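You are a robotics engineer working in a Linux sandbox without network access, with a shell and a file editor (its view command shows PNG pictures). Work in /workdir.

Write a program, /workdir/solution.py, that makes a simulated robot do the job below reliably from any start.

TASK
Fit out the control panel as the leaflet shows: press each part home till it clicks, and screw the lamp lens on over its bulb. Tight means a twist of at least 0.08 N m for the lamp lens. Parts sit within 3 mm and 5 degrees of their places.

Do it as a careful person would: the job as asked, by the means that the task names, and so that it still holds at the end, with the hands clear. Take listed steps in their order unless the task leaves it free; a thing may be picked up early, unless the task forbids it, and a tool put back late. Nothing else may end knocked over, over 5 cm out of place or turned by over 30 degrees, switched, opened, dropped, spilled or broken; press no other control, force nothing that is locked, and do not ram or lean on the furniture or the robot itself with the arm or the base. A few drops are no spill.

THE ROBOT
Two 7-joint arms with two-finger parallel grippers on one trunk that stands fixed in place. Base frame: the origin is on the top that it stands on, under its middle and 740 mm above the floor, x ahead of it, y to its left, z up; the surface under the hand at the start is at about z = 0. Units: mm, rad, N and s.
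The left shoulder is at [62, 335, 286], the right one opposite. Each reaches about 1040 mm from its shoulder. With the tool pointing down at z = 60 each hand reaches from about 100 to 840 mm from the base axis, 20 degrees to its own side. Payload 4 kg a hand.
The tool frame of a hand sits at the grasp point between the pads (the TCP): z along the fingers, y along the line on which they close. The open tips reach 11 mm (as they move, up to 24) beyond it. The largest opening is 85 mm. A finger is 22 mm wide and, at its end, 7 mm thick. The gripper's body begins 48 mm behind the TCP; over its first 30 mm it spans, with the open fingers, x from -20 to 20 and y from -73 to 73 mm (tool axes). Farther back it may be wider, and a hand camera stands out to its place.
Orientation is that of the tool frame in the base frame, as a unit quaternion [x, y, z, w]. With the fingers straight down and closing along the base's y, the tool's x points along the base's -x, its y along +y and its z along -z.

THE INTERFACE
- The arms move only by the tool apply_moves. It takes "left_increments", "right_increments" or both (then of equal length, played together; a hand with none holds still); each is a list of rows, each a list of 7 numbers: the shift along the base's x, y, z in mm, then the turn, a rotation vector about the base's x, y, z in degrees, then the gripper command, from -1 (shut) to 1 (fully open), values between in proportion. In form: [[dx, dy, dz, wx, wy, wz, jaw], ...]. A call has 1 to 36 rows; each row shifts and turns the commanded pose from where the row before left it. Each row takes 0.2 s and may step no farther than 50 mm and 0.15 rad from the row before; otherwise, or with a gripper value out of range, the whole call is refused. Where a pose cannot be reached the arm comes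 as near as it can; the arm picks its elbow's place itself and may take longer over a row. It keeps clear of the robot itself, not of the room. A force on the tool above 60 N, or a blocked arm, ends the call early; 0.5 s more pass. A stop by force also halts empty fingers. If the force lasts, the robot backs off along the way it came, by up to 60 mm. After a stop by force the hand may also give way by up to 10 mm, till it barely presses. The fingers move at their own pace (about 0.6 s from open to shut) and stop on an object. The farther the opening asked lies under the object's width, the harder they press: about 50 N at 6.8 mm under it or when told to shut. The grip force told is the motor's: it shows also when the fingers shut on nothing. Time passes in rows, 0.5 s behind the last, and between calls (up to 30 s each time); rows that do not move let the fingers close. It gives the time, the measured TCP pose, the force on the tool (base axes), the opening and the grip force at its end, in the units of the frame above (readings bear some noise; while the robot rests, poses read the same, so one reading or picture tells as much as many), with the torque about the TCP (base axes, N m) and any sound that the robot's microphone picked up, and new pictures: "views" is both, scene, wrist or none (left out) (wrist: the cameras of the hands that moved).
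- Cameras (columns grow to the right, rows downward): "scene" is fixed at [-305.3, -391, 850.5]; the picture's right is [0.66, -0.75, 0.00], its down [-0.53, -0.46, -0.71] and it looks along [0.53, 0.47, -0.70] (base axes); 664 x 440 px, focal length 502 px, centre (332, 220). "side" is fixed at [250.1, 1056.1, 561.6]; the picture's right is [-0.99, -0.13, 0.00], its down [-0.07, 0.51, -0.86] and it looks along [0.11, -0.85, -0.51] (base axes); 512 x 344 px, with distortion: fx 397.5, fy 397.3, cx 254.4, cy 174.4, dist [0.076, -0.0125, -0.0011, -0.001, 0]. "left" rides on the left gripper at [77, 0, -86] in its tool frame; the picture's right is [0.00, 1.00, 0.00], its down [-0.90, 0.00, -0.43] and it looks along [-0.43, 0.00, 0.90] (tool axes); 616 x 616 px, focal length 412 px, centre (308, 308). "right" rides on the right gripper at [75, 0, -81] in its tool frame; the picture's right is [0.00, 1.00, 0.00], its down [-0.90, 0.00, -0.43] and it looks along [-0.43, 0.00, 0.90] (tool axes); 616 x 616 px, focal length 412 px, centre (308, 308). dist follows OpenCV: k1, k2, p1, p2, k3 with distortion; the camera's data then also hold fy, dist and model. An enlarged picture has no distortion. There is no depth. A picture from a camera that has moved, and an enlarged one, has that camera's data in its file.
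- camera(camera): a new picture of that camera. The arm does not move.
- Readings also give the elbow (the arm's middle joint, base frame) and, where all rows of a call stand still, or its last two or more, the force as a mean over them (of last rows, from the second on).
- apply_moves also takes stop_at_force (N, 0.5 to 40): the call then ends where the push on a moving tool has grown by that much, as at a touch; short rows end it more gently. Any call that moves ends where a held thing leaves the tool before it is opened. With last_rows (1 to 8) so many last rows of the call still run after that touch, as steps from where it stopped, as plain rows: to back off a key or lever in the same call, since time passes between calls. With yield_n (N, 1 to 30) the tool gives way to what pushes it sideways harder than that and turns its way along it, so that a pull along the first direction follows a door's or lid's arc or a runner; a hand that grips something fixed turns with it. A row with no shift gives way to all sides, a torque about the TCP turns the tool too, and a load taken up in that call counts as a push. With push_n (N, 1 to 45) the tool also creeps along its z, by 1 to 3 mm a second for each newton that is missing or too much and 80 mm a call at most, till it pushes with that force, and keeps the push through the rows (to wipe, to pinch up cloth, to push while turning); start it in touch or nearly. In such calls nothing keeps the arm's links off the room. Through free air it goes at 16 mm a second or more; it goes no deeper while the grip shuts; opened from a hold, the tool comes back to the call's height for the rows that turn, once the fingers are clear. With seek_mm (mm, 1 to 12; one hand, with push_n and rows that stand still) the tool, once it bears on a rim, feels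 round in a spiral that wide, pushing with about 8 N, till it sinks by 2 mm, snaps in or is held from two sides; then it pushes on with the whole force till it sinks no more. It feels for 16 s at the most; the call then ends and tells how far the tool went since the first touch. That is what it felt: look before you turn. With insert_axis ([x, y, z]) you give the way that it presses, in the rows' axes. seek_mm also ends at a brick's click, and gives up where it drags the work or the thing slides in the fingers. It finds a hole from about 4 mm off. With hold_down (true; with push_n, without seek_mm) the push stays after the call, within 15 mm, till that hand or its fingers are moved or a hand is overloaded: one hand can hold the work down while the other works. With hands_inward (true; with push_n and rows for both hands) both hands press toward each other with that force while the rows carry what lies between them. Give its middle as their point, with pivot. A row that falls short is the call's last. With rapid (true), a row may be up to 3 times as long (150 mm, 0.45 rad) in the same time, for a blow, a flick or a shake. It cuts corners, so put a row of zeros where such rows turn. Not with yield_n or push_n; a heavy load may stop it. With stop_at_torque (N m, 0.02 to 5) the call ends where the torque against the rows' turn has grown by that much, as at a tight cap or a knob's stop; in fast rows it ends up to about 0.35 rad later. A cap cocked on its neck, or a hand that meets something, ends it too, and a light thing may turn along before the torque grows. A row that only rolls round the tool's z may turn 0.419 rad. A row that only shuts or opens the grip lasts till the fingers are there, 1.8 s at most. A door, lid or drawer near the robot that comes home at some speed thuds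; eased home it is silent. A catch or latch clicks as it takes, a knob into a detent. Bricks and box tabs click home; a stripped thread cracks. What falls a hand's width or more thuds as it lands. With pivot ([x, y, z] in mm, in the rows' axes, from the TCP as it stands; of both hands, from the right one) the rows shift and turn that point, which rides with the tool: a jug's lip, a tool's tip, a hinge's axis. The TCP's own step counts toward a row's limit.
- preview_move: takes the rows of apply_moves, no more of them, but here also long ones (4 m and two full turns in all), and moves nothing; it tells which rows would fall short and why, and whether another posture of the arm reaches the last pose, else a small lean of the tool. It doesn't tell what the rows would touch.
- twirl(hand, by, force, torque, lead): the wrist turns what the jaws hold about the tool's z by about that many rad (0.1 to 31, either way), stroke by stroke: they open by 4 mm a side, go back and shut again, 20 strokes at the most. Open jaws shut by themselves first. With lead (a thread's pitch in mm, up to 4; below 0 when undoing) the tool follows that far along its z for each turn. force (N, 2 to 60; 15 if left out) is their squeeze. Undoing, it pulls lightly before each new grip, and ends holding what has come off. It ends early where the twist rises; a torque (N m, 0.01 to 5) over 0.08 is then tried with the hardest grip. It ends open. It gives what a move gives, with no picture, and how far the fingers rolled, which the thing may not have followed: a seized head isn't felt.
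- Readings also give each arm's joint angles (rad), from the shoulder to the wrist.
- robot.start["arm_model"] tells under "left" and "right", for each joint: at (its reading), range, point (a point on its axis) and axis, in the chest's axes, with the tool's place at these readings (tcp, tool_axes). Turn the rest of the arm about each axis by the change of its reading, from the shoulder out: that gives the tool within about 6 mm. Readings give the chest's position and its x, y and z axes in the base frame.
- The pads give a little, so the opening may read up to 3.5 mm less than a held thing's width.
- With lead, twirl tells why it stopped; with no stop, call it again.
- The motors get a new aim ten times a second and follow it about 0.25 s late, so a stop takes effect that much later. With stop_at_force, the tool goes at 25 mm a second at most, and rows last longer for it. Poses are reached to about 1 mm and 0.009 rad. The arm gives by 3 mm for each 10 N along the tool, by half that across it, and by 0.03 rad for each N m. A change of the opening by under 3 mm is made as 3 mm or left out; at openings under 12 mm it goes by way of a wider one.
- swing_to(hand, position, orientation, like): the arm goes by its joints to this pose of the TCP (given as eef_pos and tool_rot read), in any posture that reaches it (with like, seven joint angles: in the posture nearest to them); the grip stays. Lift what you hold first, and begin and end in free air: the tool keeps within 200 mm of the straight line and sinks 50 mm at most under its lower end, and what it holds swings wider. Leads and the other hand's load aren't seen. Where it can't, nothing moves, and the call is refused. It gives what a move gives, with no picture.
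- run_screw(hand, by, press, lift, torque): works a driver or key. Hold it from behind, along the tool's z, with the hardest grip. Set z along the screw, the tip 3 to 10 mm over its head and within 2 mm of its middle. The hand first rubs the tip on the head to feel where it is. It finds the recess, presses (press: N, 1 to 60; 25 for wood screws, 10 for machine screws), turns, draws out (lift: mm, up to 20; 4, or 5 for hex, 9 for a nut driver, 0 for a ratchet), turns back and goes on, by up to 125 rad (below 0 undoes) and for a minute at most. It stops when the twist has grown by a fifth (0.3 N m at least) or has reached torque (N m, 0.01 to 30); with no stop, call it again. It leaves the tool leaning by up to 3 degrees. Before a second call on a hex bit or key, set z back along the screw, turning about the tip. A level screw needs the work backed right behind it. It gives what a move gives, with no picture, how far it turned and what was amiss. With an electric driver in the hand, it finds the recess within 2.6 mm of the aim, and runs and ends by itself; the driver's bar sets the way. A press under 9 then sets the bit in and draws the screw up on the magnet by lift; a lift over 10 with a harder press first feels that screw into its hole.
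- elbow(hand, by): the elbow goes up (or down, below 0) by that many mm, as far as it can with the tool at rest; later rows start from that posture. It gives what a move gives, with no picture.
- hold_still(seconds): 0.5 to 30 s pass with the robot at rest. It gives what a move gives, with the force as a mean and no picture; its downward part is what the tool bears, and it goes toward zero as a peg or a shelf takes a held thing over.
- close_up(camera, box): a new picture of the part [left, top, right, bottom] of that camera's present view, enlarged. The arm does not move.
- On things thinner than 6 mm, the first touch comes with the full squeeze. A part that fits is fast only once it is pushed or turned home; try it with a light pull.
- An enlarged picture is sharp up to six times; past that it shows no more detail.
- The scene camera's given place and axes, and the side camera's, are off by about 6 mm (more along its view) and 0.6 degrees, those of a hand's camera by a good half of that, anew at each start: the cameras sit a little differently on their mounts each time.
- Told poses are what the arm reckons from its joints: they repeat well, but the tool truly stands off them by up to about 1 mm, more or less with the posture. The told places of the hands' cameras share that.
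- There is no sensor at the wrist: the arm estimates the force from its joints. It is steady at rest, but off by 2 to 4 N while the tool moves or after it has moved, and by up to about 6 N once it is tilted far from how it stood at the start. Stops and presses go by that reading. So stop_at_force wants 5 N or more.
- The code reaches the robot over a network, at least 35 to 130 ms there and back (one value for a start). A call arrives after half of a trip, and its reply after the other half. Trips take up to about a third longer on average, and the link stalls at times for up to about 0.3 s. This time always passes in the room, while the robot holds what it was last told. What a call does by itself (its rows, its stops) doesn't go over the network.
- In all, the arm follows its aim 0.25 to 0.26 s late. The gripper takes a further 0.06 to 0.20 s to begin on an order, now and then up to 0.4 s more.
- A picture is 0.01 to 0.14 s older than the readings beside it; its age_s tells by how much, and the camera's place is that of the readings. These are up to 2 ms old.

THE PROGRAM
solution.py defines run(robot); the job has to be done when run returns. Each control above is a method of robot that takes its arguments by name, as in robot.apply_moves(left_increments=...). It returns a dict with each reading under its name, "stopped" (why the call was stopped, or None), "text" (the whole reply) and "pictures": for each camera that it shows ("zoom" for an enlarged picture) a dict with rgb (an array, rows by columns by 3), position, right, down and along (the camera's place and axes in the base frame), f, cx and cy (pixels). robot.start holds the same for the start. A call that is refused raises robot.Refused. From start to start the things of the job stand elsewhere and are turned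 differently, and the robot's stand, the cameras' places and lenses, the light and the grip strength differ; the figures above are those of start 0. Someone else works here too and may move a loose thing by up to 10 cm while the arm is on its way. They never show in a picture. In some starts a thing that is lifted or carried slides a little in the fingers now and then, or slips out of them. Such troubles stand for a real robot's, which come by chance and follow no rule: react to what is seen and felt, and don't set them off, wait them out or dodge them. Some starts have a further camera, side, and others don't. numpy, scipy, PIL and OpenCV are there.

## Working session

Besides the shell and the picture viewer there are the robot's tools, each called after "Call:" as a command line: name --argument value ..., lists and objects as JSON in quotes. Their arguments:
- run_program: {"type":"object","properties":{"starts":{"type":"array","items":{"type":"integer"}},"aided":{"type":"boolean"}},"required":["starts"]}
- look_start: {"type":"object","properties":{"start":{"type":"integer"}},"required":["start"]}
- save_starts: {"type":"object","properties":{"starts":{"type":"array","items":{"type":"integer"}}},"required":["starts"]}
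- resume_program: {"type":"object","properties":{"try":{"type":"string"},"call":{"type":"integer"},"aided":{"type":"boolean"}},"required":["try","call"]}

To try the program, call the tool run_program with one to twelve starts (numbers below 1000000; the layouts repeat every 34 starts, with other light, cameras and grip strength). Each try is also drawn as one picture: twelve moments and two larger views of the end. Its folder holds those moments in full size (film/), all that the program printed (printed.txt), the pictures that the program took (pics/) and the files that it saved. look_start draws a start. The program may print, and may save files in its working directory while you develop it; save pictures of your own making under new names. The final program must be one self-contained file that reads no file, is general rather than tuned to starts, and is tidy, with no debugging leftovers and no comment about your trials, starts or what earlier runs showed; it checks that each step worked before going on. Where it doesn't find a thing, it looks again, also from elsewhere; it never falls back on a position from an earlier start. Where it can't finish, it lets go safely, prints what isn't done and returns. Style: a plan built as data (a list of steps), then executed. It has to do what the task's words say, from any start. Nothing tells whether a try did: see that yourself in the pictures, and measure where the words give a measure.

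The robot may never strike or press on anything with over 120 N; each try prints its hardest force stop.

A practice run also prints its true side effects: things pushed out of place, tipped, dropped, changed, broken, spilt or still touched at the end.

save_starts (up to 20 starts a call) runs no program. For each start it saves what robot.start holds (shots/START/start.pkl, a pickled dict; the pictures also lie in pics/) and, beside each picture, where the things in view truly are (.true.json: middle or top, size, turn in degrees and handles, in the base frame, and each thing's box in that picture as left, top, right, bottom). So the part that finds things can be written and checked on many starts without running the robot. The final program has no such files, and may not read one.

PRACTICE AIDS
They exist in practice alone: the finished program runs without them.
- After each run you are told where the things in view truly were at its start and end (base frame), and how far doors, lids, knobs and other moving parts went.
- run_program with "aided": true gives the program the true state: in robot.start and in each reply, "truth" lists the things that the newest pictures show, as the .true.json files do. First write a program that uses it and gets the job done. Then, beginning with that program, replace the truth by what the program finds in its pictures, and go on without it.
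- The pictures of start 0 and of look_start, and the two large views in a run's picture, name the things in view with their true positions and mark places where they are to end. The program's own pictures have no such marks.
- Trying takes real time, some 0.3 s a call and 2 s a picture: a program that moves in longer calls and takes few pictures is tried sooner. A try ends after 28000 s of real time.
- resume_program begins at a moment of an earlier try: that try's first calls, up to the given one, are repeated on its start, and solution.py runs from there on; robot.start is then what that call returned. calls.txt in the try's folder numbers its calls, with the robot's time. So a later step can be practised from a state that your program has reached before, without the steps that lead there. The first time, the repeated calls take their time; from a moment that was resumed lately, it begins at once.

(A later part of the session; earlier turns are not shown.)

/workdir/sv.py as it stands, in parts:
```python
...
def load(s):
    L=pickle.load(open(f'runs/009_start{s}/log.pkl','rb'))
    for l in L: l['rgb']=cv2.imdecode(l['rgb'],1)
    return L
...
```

```bash
cd /workdir; sed -n '/===== link plug 0/,$p' runs/011_start0/log.txt | cut -c1-330 | head -130
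```

```text
===== link plug 0 34.695084555
  [61 143s] apply_moves left d[ 307.7  570.7 -289.1] n18 jaw85  -> [455.1 600.8  96.2] F[-0. -0.  0.] w85.1/0  
  view 19 left [455. 596.   6.]
  inspect link plug views [19] trust 1.44 middle [454.2 596.7   5.8] moved [-0.6  0.4 -0.4] axis 2.6 turned 2.6 up [ 1.   -0.   -0.04]
  [64 146s] apply_moves left d[-0.6 -2.9 -0.3] n1 jaw85  -> [455.2 598.4  94.6] F[-0.  2.  2.] w85.1/0  
  [65 147s] apply_moves left d[0. 0. 0.] n1 jaw54  -> [455.2 598.3  94.5] F[-0.  2.  2.] w54.4/0  
  [66 148s] apply_moves left d[ -1.   -2.  -43.7] n2 jaw54  -> [454.1 596.6  51. ] F[-1.  1.  2.] w54.4/0  
  [67 150s] apply_moves left d[ -0.   -1.2 -25.2] n6 jaw54 {'stop_at_force': 10} -> [454.2 595.6  26. ] F[-2. -0.  2.] w54.4/0  
  [68 152s] apply_moves left d[0. 0. 0.] n1 jaw0  -> [454.4 595.4  26.2] F[1. 0. 1.] w38.0/50  
  [69 153s] apply_moves left d[ 0.1  2.6 69.6] n2 jaw0  -> [453.6 598.7  96.1] F[-1. -0. -0.] w38.0/50  
way pass left 38.0 0.5545794895318107
  [70 156s] swing_to left   -> [586.8 576.7 402.5] F[-2.  1. -1.] w38.0/50  
  [71 159s] swing_to left   -> [633.6 319.4 541.7] F[-2.  3.  2.] w38.0/50  
  REFUSED swing_to {'hand': array('left', dtype='<U4'), 'position': array([400., -75., 115.]), 'like': array([ 0.5 ,  0.66,  0.  ,  2.06,  1.55, -0.67,  2.51]), 'orientation': array([ 0.65,  0.65, -0.27,  0.27])} [array([ 1.14, -0.17,  0.96,  1.88,  1.23,  0.24,  2.04]), array([ 1.24, -0.15,  0.64,  1.7 ,  0.09,  1.55,  0.97])] 
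  REFUSED swing_to {'hand': array('left', dtype='<U4'), 'position': array([603.62,  49.87, 341.3 ]), 'like': array([ 0.82,  0.25,  0.48,  1.97,  1.39, -0.22,  2.27]), 'orientation': array([ 0.44,  0.76, -0.01,  0.47])} [array([ 1.14, -0.17,  0.96,  1.88,  1.23,  0.24,  2.04]), array([ 1.24, -0.15,  0.64,  1.7 ,  0.09,  1.55,  0.
  [72 163s] apply_moves left d[ -30.  -269.5 -200.4] n9 jaw0  -> [603.7  50.2 340.3] F[-1.  2.  1.] w38.0/50  
  REFUSED swing_to {'hand': array('left', dtype='<U4'), 'position': array([494.89, -44.5 , 371.97]), 'like': array([ 1.66,  0.17,  1.13,  2.02,  1.76, -0.26,  2.2 ]), 'orientation': array([0.63, 0.62, 0.02, 0.47])} [array([ 2.82, -0.32,  2.26,  1.98,  1.97,  0.15,  1.89]), array([ 1.24, -0.15,  0.64,  1.7 ,  0.09,  1.55,  0.97])
  [73 168s] swing_to left   -> [544.   14.5 436.8] F[-1.  2.  1.] w38.0/49  
  [74 172s] swing_to left   -> [494.9 -44.1 371.6] F[-2.  2.  1.] w38.0/50  
  [75 176s] swing_to left   -> [400.3 -74.8 114.4] F[-2.  2.  1.] w38.0/50  
  [76 179s] apply_moves right d[  98.1   56.  -232.2] n14 jaw85  -> [ 401.2 -145.4  156.7] F[-1. -0.  0.] w85.1/0  
  [77 180s] apply_moves right d[0. 0. 0.] n1 jaw85  -> [ 401.  -145.5  156.7] F[-0. -0.  0.] w85.1/0  
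  view 20 left [401. -91. 102.]
  view 21 right [401. -91. 102.]
  inspect link plug views [20, 21] trust 0.73 middle [400.8 -91.1 102.6] moved [ 0.4 -0.4  0.9] axis 1.3 turned 1.3 up [0.69 0.01 0.72]
  [82 184s] apply_moves right d[  0.7  21.3 -19.4] n1 jaw23  -> [ 401.5 -124.3  137.1] F[0. 0. 0.] w22.9/0  
  [83 186s] apply_moves right d[ -0.4  20.8 -21.5] n6 jaw23 {'stop_at_force': 10} -> [ 400.9 -103.3  115.5] F[ 0.  0. -0.] w22.9/0  
  [84 188s] apply_moves right d[0. 0. 0.] n1 jaw0  -> [ 400.8 -103.1  115.4] F[ 0. -0.  0.] w14.0/50  
  [85 189s] apply_moves left d[0. 0. 0.] n1 jaw47  -> [400.1 -75.  114.4] F[-1.  2.  1.] w46.8/0  
  [86 190s] apply_moves left d[ 0.2 49.6 49.4] n2 jaw47  -> [400.1 -25.  164.2] F[-1.  0.  0.] w46.8/0  
  [87 193s] swing_to left   -> [474.7  71.3 278.6] F[-1.  1. -0.] w46.8/0  
  [88 196s] swing_to left   -> [531.  519.  339.7] F[ 0. -1.  1.] w46.8/0  
  [89 199s] swing_to left   -> [330.  560.3 340. ] F[-0.  0.  1.] w46.8/0  
  [90 202s] apply_moves right d[-12.4 234.2   4.3] n14 jaw0  -> [388.  131.1 119.2] F[ 0. -1. -1.] w14.0/50  
  [91 203s] apply_moves right d[  0.4  -0.1 -47.6] n2 jaw0  -> [388.9 130.4  72.3] F[ 1. -2.  0.] w14.0/49  
  view 22 right [389. 131.  39.]
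   fit r22 share 0.72 d [ 0.13 -0.01  0.03] rot [-0.05 -0.06  0.04]
   fit r210 share 0.90 d [-0.35  0.19 -0.41] rot [-0.05 -0.04 -0.02]
  aim link plug: in hand [ 0.19  0.06 17.64] was [ 0.29  0.16 17.55] target [387.99 132.33  50.49] turn [-3.6  -0.51  0.07]
  [94 206s] apply_moves right d[ -0.8   2.  -10.9] n1 jaw0  -> [388.2 131.8  61.8] F[ 0. -0. -0.] w14.0/50  
  [95 208s] apply_moves right d[ -0.2   0.5 -12.3] n7 jaw0 {'stop_at_force': 8} -> [387.4 134.3  58.6] F[-1.  1.  0.] w14.0/49 stopped in row 6 (right hand): the force on the tool changed by as much as was asked; the commanded pose now lies on the row's line, as far along as the tool got [('stopped in row 6 (right hand)', "the f
  [96 216s] apply_moves right d[0. 0. 0.] n1 jaw0 {'push_n': 40, 'seek_mm': 3, 'insert_axis': [0, 0, -1]} -> [387.9 134.9  54.1] F[-0. -0. -0.] w14.0/49 stopped in row 1 (right hand): it sank and bears again, or is held from two sides; the commanded pose is now the measured one [('the right tool went since the first touch', [0.7
     TEXT right joints allow a turn about the tool's z of: [4.363, -2.967] | the right tool went since the first touch: [0.7, 0.9, -4.7] | stopped in row 1 (right hand): it sank and bears again, or is held from two sides; the commanded pose is now the measured one
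  [97 217s] apply_moves right d[0. 0. 0.] n1 jaw24  -> [388.1 134.9  54.1] F[ 1.  0. -0.] w23.6/0  
  [98 218s] apply_moves right d[-0.1 -2.6 65.2] n2 jaw24  -> [387.9 132.1 118.8] F[ 0.  1. -1.] w23.6/0  
===== link plug 1 37.138934908
  [99 228s] swing_to right   -> [231.2 357.1  94.2] F[ 0.  0. -1.] w23.6/0  
  view 23 right [215. 385.   6.]
  inspect link plug views [23] trust 1.45 middle [214.  385.7   7. ] moved [-0.9  0.6  0.7] axis 0.8 turned 0.9 up [ 1.   -0.01  0.03]
  [102 230s] apply_moves right d[-1.6 -0.4  0.6] n1 jaw24  -> [229.  357.1  94.8] F[ 1.  0. -0.] w23.6/0  
  [103 232s] apply_moves right d[0. 0. 0.] n1 jaw54  -> [229.1 357.1  95. ] F[ 0.  0. -1.] w53.6/0  
  [104 233s] apply_moves right d[ -5.8  11.1 -43.4] n2 jaw54  -> [223.2 368.1  51.6] F[1. 1. 0.] w53.6/0  
  [105 234s] apply_moves right d[ -3.3   6.5 -24. ] n6 jaw54 {'stop_at_force': 10} -> [219.4 375.   27.1] F[0. 0. 2.] w53.6/0  
  [106 236s] apply_moves right d[0. 0. 0.] n1 jaw0  -> [219.5 374.9  27.2] F[0. 0. 2.] w38.0/50  
  [107 237s] apply_moves right d[ 10.  -18.2  67.4] n2 jaw0  -> [229.9 355.8  94.5] F[-1.  0.  0.] w38.0/50  
way pass right 38.0 0.31891946300925467
  [108 241s] apply_moves right d[ 170.1 -430.8   20.5] n12 jaw0  -> [399.9 -73.8 115.4] F[-0.  1. -0.] w38.0/50  
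  [109 244s] swing_to left   -> [509.3  35.3 249.8] F[-2.  2.  0.] w46.8/0  
  [110 248s] swing_to left   -> [400.1   9.5 153.6] F[0. 2. 0.] w46.8/0  
  [111 249s] apply_moves left d[0. 0. 0.] n1 jaw85  -> [400.3   9.5 153.5] F[-0.  2.  0.] w85.1/0  
  view 24 right [400. -52. 106.]
  view 25 left [400. -52. 106.]
  inspect link plug views [24, 25] trust 0.71 middle [400.6 -52.7 105.9] moved [ 0.7 -0.5 -0.2] axis 2.4 turned 2.4 up [ 0.81 -0.01  0.58]
  [116 253s] apply_moves left d[  0.9 -23.2 -19.6] n1 jaw23  -> [400.8 -13.2 134.1] F[-1.  2.  2.] w22.9/0  
  [117 255s] apply_moves left d[  0.  -24.8 -17.7] n7 jaw23 {'stop_at_force': 10} -> [401.2 -37.8 117. ] F[-2.  2.  2.] w22.9/0  
  [118 256s] apply_moves left d[0. 0. 0.] n1 jaw0  -> [401.2 -37.9 116.7] F[-2.  2.  2.] w14.0/50  
  [119 258s] apply_moves right d[0. 0. 0.] n1 jaw47  -> [399.8 -73.8 115.4] F[-0.  0.  0.] w46.8/0  
  [120 259s] apply_moves right d[  0.3 -55.8  42.3] n2 jaw47  -> [ 399.8 -130.2  157.5] F[ 0.  2. -1.] w46.8/0  
  [121 263s] apply_moves left d[-12.2  99.9   3.6] n14 jaw0  -> [388.7  61.  120.8] F[-0.  0. -0.] w14.0/49  
  [122 265s] apply_moves left d[  0.1   0.7 -48.4] n2 jaw0  -> [389.1  61.8  73.4] F[0. 1. 0.] w14.0/50  
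  view 26 left [389.  61.  39.]
   fit r22 share 0.76 d [-0.06 -0.1   0.07] rot [-0.43  0.03 -0.  ]
   fit r210 share 0.88 d [-0.56  0.04 -0.54] rot [ 0.07 -0.12  0.06]
  aim link plug: in hand [ 0.99  0.03 17.45] was [ 0.4   0.21 18.29] target [388.06  61.78  50.3 ] turn [1.81 0.03 0.12]
  [125 267s] apply_moves left d[ -0.8  -0.1 -12.1] n1 jaw0  -> [387.9  61.1  61.3] F[-1.  1.  1.] w14.0/50  
  [126 269s] apply_moves left d[  0.2   0.7 -12. ] n7 jaw0 {'stop_at_force': 8} -> [388.2  60.7  57.1] F[0. 0. 0.] w14.0/50 stopped in row 5 (left hand): the force on the tool changed by as much as was asked; the commanded pose now lies on the row's line, as far along as the tool got [('stopped in row 5 (left hand)', "the force 
  [127 286s] apply_moves left d[0. 0. 0.] n1 jaw0 {'push_n': 40, 'seek_mm': 3, 'insert_axis': [0, 0, -1]} -> [387.9  60.5  54.4] F[4. 4. 9.] w14.0/49  [('the left tool went since the first touch', [-0.3, -0.1, -2.7])]
     TEXT left joints allow a turn about the tool's z of: [3.316, -4.887] | the left tool went since the first touch: [-0.3, -0.1, -2.7]
  [128 287s] apply_moves left d[0. 0. 0.] n1 jaw24  -> [387.9  60.5  54.4] F[-0.  1.  2.] w23.6/0  
  [129 288s] apply_moves left d[ 0.2  1.3 64.7] n2 jaw24  -> [383.3  60.8 115.5] F[-1.  0.  0.] w23.6/0  
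===== fuse 0 39.383859226
  [130 292s] apply_moves left d[ 29.3 494.  -22.5] n13 jaw24  -> [413.  555.5  93. ] F[-1. -0.  0.] w23.6/0  
  view 27 left [411. 558.  11.]
  inspect fuse views [27] trust 1.37 middle [410.4 558.5  11.4] moved [-0.4  0.7  0.6] axis 2.3 turned 2.3 up [ 0.01 -0.98 -0.17]
  [133 295s] apply_moves left d[-3.2  3.   0.6] n1 jaw24  -> [410.5 557.4  93.6] F[-1. -0.  2.] w23.6/0  
  [134 296s] apply_moves left d[0. 0. 0.] n1 jaw70  -> [410.5 557.8  94. ] F[-0. -0.  3.] w70.0/0  
  [135 297s] apply_moves left d[  4.   -6.2 -44.7] n2 jaw70  -> [413.9 551.1  49.4] F[-2.  1.  0.] w70.0/0  
  [136 299s] apply_moves left d[  3.1  -3.1 -24.7] n6 jaw70 {'stop_at_force': 10} -> [417.2 548.6  24.5] F[-1.  1.  2.] w70.0/0  
  [137 301s] apply_moves left d[0. 0. 0.] n1 jaw0  -> [417.1 548.7  24.7] F[-1.  1.  3.] w54.0/50  
  [138 302s] apply_moves left d[-7.1  9.3 68.9] n2 jaw0  -> [409.5 557.5  93.9] F[-1. -2.  0.] w54.0/50  
way pass left 54.0 0.6546531968814576
  [139 307s] apply_moves left d[  -9.5 -632.5   21.1] n19 jaw0  -> [400.  -75.2 114.2] F[-3.  2. -1.] w54.0/49  
  [140 310s] apply_moves right d[ -4.9 -24.1  20.1] n13 jaw47  -> [ 395.1 -155.3  177.3] F[ 1.  1. -0.] w46.8/0  
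  [141 311s] apply_moves right d[0. 0. 0.] n1 jaw85  -> [ 395.  -155.3  177.2] F[ 1.  1. -0.] w85.1/0  
  view 28 left [397. -93. 116.]
  view 29 right [397. -93. 116.]
  inspect fuse views [28, 29] trust 0.68 middle [396.6 -91.5 116.7] moved [-0.5  0.4  0.5] axis 0.7 turned 0.7 up [-0.19 -0.7   0.69]
  [146 316s] apply_moves right d[  0.2  23.7 -19.4] n1 jaw26  -> [ 394.5 -131.3  157.5] F[ 1. -0.  0.] w25.9/0  
  [147 317s] apply_moves right d[  0.8  20.6 -21.2] n6 jaw26 {'stop_at_force': 10} -> [ 395.3 -111.1  136.9] F[ 1. -2.  0.] w25.9/0  
  [148 318s] apply_moves right d[0. 0. 0.] n1 jaw0  -> [ 395.6 -111.5  136.8] F[ 1. -0.  0.] w18.0/49  
  [149 320s] apply_moves left d[0. 0. 0.] n1 jaw63  -> [400.4 -74.5 114.5] F[-1.  2.  1.] w62.8/0  
  [150 321s] apply_moves left d[ 0.2 49.7 49.3] n2 jaw63  -> [400.8 -24.9 163.6] F[-2.  0.  0.] w62.8/0  
  [151 325s] apply_moves left d[-70.8 584.9 176.4] n16 jaw63  -> [329.7 561.5 339.5] F[-0. -0.  1.] w62.8/0  
  [152 331s] swing_to right   -> [556.1  65.9 309.7] F[-0. -0. -1.] w18.0/50  
  [153 333s] swing_to right   -> [381.9 304.7 137.9] F[ 1.  0. -1.] w18.0/50  
  [154 334s] apply_moves right d[  0.2  -0.1 -48.2] n2 jaw0  -> [381.9 304.5  88.5] F[ 0. -0.  0.] w18.0/50  
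  view 30 right [388. 304.  43.]
   fit r33 share 0.70 d [0.6  0.1  1.02] rot [-0.29 -1.29 -0.43]
   fit r210 share 0.83 d [-0.41  0.17 -0.04] rot [-0.1   0.02  0.03]
  aim fuse: in hand [-0.88  0.73 29.13] was [-1.02  0.18 28.34] target [381.36 304.85  67.92] turn [0.85 0.28 0.57]
  [157 336s] apply_moves right d[-0.7 -0.1 -9.1] n1 jaw0  -> [381.6 304.   80. ] F[ 0.  0. -0.] w18.0/50  
  [158 338s] apply_moves right d[ -0.2   0.8 -13.1] n7 jaw0 {'stop_at_force': 8} -> [381.7 304.2  76.5] F[0. 0. 1.] w18.0/50 stopped in row 6 (right hand): the force on the tool changed by as much as was asked; the commanded pose now lies on the row's line, as far along as the tool got [('stopped in row 6 (right hand)', "the for
  [159 342s] apply_moves right d[0. 0. 0.] n1 jaw0 {'push_n': 40, 'seek_mm': 3, 'insert_axis': [0, 0, -1]} -> [381.2 305.   67.7] F[0. 0. 3.] w18.0/50 stopped in row 1 (right hand): it sank and bears again, or is held from two sides; the commanded pose is now the measured one [('the right tool went since the first touch', [-0.6,
     TEXT right joints allow a turn about the tool's z of: [2.094, -4.538] | the right tool went since the first touch: [-0.6, 0.6, -8.7] | heard: snap | stopped in row 1 (right hand): it sank and bears again, or is held from two sides; the commanded pose is now the measured one
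  [160 343s] apply_moves right d[0. 0. 0.] n1 jaw27  -> [381.2 305.   67.6] F[1. 1. 1.] w26.8/0  
  [161 344s] apply_moves right d[ 0.2 -0.2 70.8] n2 jaw27  -> [381.9 304.3 137.8] F[-0.  0.  1.] w26.8/0  
===== fuse 1 42.348639962
  [162 350s] apply_moves right d[ -51.9 -864.3  202.2] n23 jaw27  -> [ 327.8 -560.9  340. ] F[-0.  0.  0.] w26.8/0  
  [163 353s] apply_moves left d[  13.  -201.1 -246.6] n8 jaw63  -> [343.3 360.5  93.5] F[-0.  1.  1.] w62.8/0  
  view 31 left [343. 359.  11.]
  inspect fuse views [31] trust 1.31 middle [343.5 359.   11.4] moved [0.4 0.2 0.2] axis 0.6 turned 1.0 up [ 0.01  0.99 -0.17]
  [166 356s] apply_moves left d[-0.4 -0.8 -0.2] n1 jaw63  -> [342.6 359.4  93.3] F[-1.  2.  0.] w62.8/0  
  [167 357s] apply_moves left d[0. 0. 0.] n1 jaw70  -> [342.8 359.5  93.3] F[-1.  1.  1.] w69.7/0  
  [168 358s] apply_moves left d[  2.    7.7 -44.1] n2 jaw70  -> [345.  367.7  49.2] F[-1.  1.  2.] w69.7/0  
  [169 360s] apply_moves left d[  1.    3.5 -24.7] n5 jaw70 {'stop_at_force': 10} -> [345.2 371.2  24.7] F[0. 0. 2.] w69.7/0  
  [170 361s] apply_moves left d[0. 0. 0.] n1 jaw0  -> [345.3 371.2  25. ] F[0. 0. 2.] w54.0/50  
  [171 362s] apply_moves left d[ -2.7 -11.2  68.5] n2 jaw0  -> [343.1 359.6  93. ] F[-2.  1. -1.] w54.0/50  
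way pass left 54.0 0.6546531968814576
  [172 365s] apply_moves left d[ 56.9 -59.6  22. ] n8 jaw0  -> [400.  300.5 115.6] F[-2.  1. -0.] w54.0/50  
  [173 371s] apply_moves right d[  72.2  782.7 -162.6] n21 jaw27  -> [400.9 223.1 179.2] F[-1.  0. -1.] w26.8/0  
```

```bash
cd /workdir && sed -n '/===== fuse 1/,$p' runs/011_start0/log.txt | grep -v "swing_to\|^  view" | grep "=====\|inspect\|fit r\|aim\|stop_at_force': 8\|TEXT\|push_n\|way\|Trouble" | cut -c1-250; python3 - <<'E'
import cv2,numpy as np
ims=[cv2.resize(cv2.imread(f'/workdir/runs/011_start0/o{n:03d}.jpg'),(480,480),interpolation=cv2.INTER_AREA) for n in (19,20,21,22,26,28,29,30)]
cv2.imwrite('/workdir/pics/a.png',np.vstack([np.hstack(ims[:4]),np.hstack(ims[4:])]))
E
```

```text
===== fuse 1 42.348639962
  inspect fuse views [31] trust 1.31 middle [343.5 359.   11.4] moved [0.4 0.2 0.2] axis 0.6 turned 1.0 up [ 0.01  0.99 -0.17]
way pass left 54.0 0.6546531968814576
  inspect fuse views [32, 33] trust 0.88 middle [399.9 281.7 117.8] moved [-0.7 -0.7  0.3] axis 0.7 turned 0.9 up [0.01 0.7  0.71]
   fit r33 share 0.70 d [-0.1  -0.05 -0.24] rot [-0.31 -0.21 -0.3 ]
   fit r210 share 0.81 d [-0.5   0.15 -0.15] rot [ 0.01 -0.02 -0.02]
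  aim fuse: in hand [-1.25  0.32 25.38] was [-0.62 -0.01 24.47] target [389.2  252.7   64.89] turn [ 0.39  0.26 -0.45]
  [190 396s] apply_moves right d[ -0.5  -0.4 -14. ] n8 jaw0 {'stop_at_force': 8} -> [389.7 252.5  70.6] F[0. 1. 1.] w18.0/50 stopped in row 8 (right hand): the force on the tool changed by as much as was asked; the commanded pose now lies on the row'
  [191 406s] apply_moves right d[0. 0. 0.] n1 jaw0 {'push_n': 40, 'seek_mm': 3, 'insert_axis': [0, 0, -1]} -> [389.3 251.2  65. ] F[2. 1. 0.] w18.0/50 stopped in row 1 (right hand): it sank and bears again, or is held from two sides; the commanded po
     TEXT right joints allow a turn about the tool's z of: [2.443, -4.363] | the right tool went since the first touch: [-0.1, -1.3, -5.3] | heard: snap | stopped in row 1 (right hand): it sank and bears again, or is held from two sides; the commande
===== fuse 2 45.313521197
  inspect fuse views [35] trust 1.20 middle [108.2 151.2  11.5] moved [-0.6  0.8  0.9] axis 1.0 turned 1.4 up [-0.   -0.99 -0.16]
way pass right 54.0 0.6546531968814576
  inspect fuse views [36, 37] trust 0.61 middle [399.4 -58.  116.4] moved [ 0.1 -1.  -0.4] axis 1.9 turned 1.9 up [-0.01 -0.73  0.68]
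   fit r33 share 0.68 d [-0.09  0.15 -0.25] rot [-0.11 -0.86  0.06]
   fit r210 share 0.69 d [ 0.22 -0.18  0.03] rot [-0.03  0.01  0.01]
  aim fuse: in hand [ 0.38  0.2  24.24] was [-0.37  0.31 24.38] target [388.7  200.99  63.97] turn [-1.26  0.69  0.56]
  [220 451s] apply_moves left d[ -0.    0.1 -13.2] n7 jaw0 {'stop_at_force': 8} -> [389.5 201.   70.3] F[-0.  1. -1.] w18.0/50 stopped in row 6 (left hand): the force on the tool changed by as much as was asked; the commanded pose now lies on the row
  [221 461s] apply_moves left d[0. 0. 0.] n1 jaw0 {'push_n': 40, 'seek_mm': 3, 'insert_axis': [0, 0, -1]} -> [388.6 200.6  63.8] F[-3.  0.  2.] w18.0/50 stopped in row 1 (left hand): it sank and bears again, or is held from two sides; the commanded p
     TEXT left joints allow a turn about the tool's z of: [4.538, -3.84] | the left tool went since the first touch: [-0.7, -0.4, -5.8] | heard: snap | stopped in row 1 (left hand): it sank and bears again, or is held from two sides; the commanded po
===== timer 0 48.223074317
  inspect timer views [39] trust 0.78 middle [467.6  52.6  32.3] moved [3.5 1.  1.7] axis 89.4 turned 128.3 up [ 0.74 -0.68 -0.01]
  inspect timer views [39, 40] trust 0.80 middle [465.3  53.5  30.3] moved [-2.3  0.9 -2. ] axis 90.9 turned 123.9 up [0.05 0.83 0.55]
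  inspect timer views [39, 40, 41] trust 0.81 middle [464.4  53.5  31.3] moved [-0.9  0.1  1. ] axis 3.1 turned 179.7 up [-0.07 -0.81  0.59]
way pass left 44.0 0.94
  inspect timer views [42, 43] trust 0.75 middle [400.8 -91.6 110.6] moved [0.8 1.4 0.2] axis 5.0 turned 179.2 up [-0.    0.67  0.74]
   fit r37 share 0.54 d [-0.04 -0.03 -0.52] rot [-0.03  1.08  0.04]
   fit r210 share 0.79 d [-0.27  0.55 -0.24] rot [-0.01 -0.04  0.01]
  aim timer: in hand [ 0.8   0.12 18.98] was [ 0.47  0.01 18.3 ] target [311.44  95.94  67.3 ] turn [-0.36  0.96 -0.22]
  [264 547s] apply_moves right d[ -0.7   0.1 -12.3] n7 jaw0 {'stop_at_force': 8} -> [311.6  96.4  75.3] F[0. 1. 0.] w43.9/49 stopped in row 6 (right hand): the force on the tool changed by as much as was asked; the commanded pose now lies on the row'
  [265 564s] apply_moves right d[0. 0. 0.] n1 jaw0 {'push_n': 40, 'seek_mm': 3, 'insert_axis': [0, 0, -1]} -> [311.1  96.1  73.3] F[4. 4. 6.] w43.9/50  [('the right tool went since the first touch', [-0.8, -0.4, -1.5])]
     TEXT right joints allow a turn about the tool's z of: [5.934, -1.92] | the right tool went since the first touch: [-0.8, -0.4, -1.5]
===== relay 0 53.275983779
  inspect relay views [45] trust 1.27 middle [134.1   2.6  10. ] moved [-0.3 -0.1 -0. ] axis 0.3 turned 1.5 up [ 0.   -1.    0.01]
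way pass right 28.0 0.7939125638299667
  inspect relay views [46, 47] trust 0.00 middle [399.9 -39.5  -3.9] moved [  -1.5   13.  -116.7] axis 56.1 turned 58.4 up [ 0.16 -0.97  0.17]
    if way == 'pass': w.pass_over(part, seat)
    raise Trouble(f"the {part.kind} can't be made out in the hand")
<run_path>.Trouble: the relay can't be made out in the hand
```

View /workdir/pics/a.png

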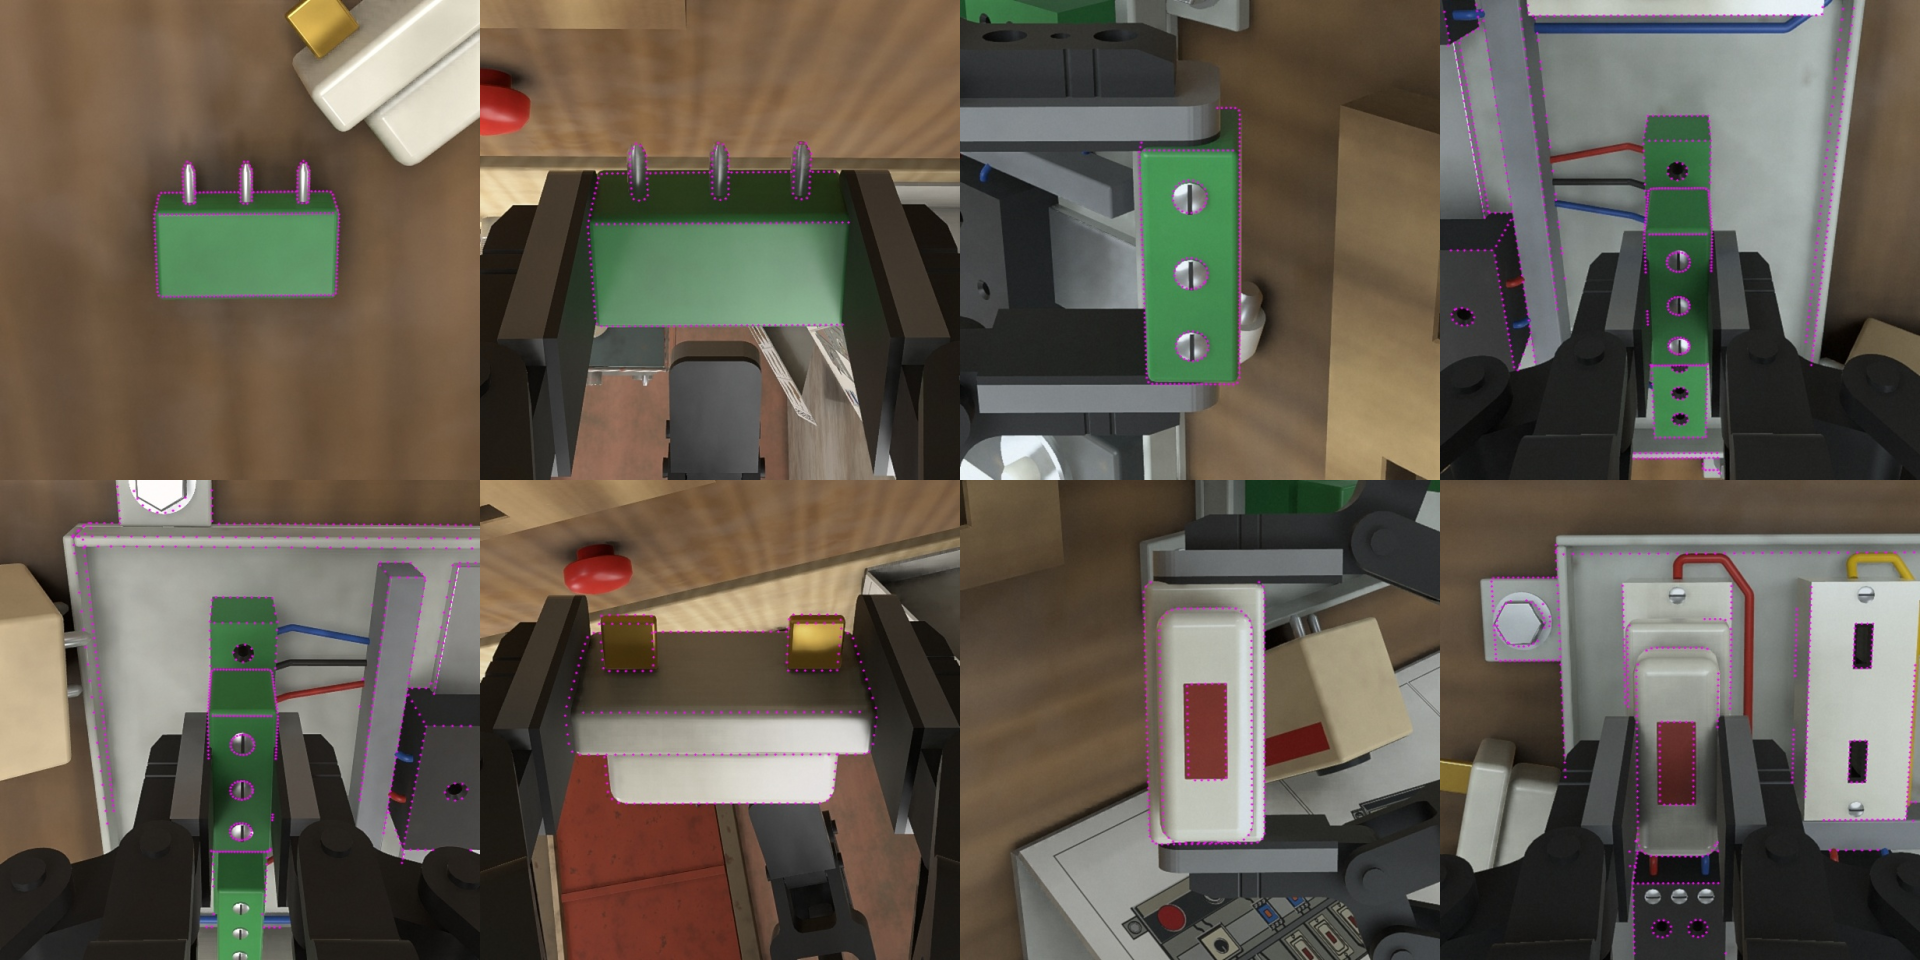

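```bash
cd /workdir && cat > ov.py <<'E'
import cv2,numpy as np,sys,os,pickle
run=sys.argv[1];ims=[]
for n in map(int,sys.argv[2:]):
    f=f'/workdir/runs/{run}/o{n:03d}.jpg'
    im=cv2.imread(f) if os.path.exists(f) else cv2.imdecode(pickle.load(open(f'/workdir/runs/{run}/v{n:03d}.pkl','rb'))['rgb'],1)[...,::-1]
    im=cv2.resize(im,(400,400),interpolation=cv2.INTER_AREA);cv2.putText(im,str(n),(5,20),0,.6,(0,255,255),2);ims.append(im)
c=min(4,len(ims))
while len(ims)%c: ims.append(0*ims[0])
cv2.imwrite('/workdir/pics/a.png',np.vstack([np.hstack(ims[k:k+c]) for k in range(0,len(ims),c)]))
E
python3 ov.py 011_start0 39 40 41 42 43 44 46 47; grep -n "REFUSED" runs/011_start0/log.txt | cut -c1-400 | sed 's/array//g' | head -8
```

```text
57:  REFUSED swing_to {'hand': ('left', dtype='<U4'), 'position': ([400., -75., 115.]), 'like': ([ 0.5 ,  0.66,  0.  ,  2.06,  1.55, -0.67,  2.51]), 'orientation': ([ 0.65,  0.65, -0.27,  0.27])} [([ 1.14, -0.17,  0.96,  1.88,  1.23,  0.24,  2.04]), ([ 1.24, -0.15,  0.64,  1.7 ,  0.09,  1.55,  0.97])] swing_to was refused: it found no way there; nothing moved
58:  REFUSED swing_to {'hand': ('left', dtype='<U4'), 'position': ([603.62,  49.87, 341.3 ]), 'like': ([ 0.82,  0.25,  0.48,  1.97,  1.39, -0.22,  2.27]), 'orientation': ([ 0.44,  0.76, -0.01,  0.47])} [([ 1.14, -0.17,  0.96,  1.88,  1.23,  0.24,  2.04]), ([ 1.24, -0.15,  0.64,  1.7 ,  0.09,  1.55,  0.97])] swing_to was refused: it found no way there; nothing moved
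60:  REFUSED swing_to {'hand': ('left', dtype='<U4'), 'position': ([494.89, -44.5 , 371.97]), 'like': ([ 1.66,  0.17,  1.13,  2.02,  1.76, -0.26,  2.2 ]), 'orientation': ([0.63, 0.62, 0.02, 0.47])} [([ 2.82, -0.32,  2.26,  1.98,  1.97,  0.15,  1.89]), ([ 1.24, -0.15,  0.64,  1.7 ,  0.09,  1.55,  0.97])] swing_to was refused: it found no way there; nothing moved
248:  REFUSED swing_to {'hand': ('left', dtype='<U4'), 'position': ([543.49, 200.78, 291.37]), 'like': ([0.45, 0.08, 0.12, 2.25, 2.08, 0.14, 1.85]), 'orientation': ([0.47, 0.77, 0.15, 0.4 ])} [([ 0.27,  0.15, -0.82,  1.98,  1.24,  0.35,  1.04]), ([-0.28,  0.5 , -0.32,  2.17,  2.14, -0.78,  2.41])] swing_to was refused: it found no way there; nothing moved
264:  REFUSED swing_to {'hand': ('right', dtype='<U5'), 'position': ([193.32, 152.62, 328.1 ]), 'like': ([ 0.47,  0.09, -0.96,  2.07,  0.79,  0.3 ,  1.26]), 'orientation': ([-0.09,  0.92,  0.35,  0.18])} [([-0.64,  0.1 ,  0.08,  1.64, -0.01,  1.4 ,  2.28]), ([-0.02,  0.56, -0.1 ,  2.19,  1.97, -0.75,  0.97])] swing_to was refused: it found no way there; nothing moved
266:  REFUSED swing_to {'hand': ('right', dtype='<U5'), 'position': ([193.32, 152.62, 328.1 ]), 'like': ([ 0.47,  0.09, -0.96,  2.07,  0.79,  0.3 ,  1.26]), 'orientation': ([-0.09,  0.92,  0.35,  0.18])} [([-0.64,  0.1 ,  0.08,  1.64, -0.01,  1.4 ,  2.29]), ([ 0.21,  0.32, -0.53,  2.13,  1.43, -0.23,  1.06])] swing_to was refused: it found no way there; nothing moved
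```

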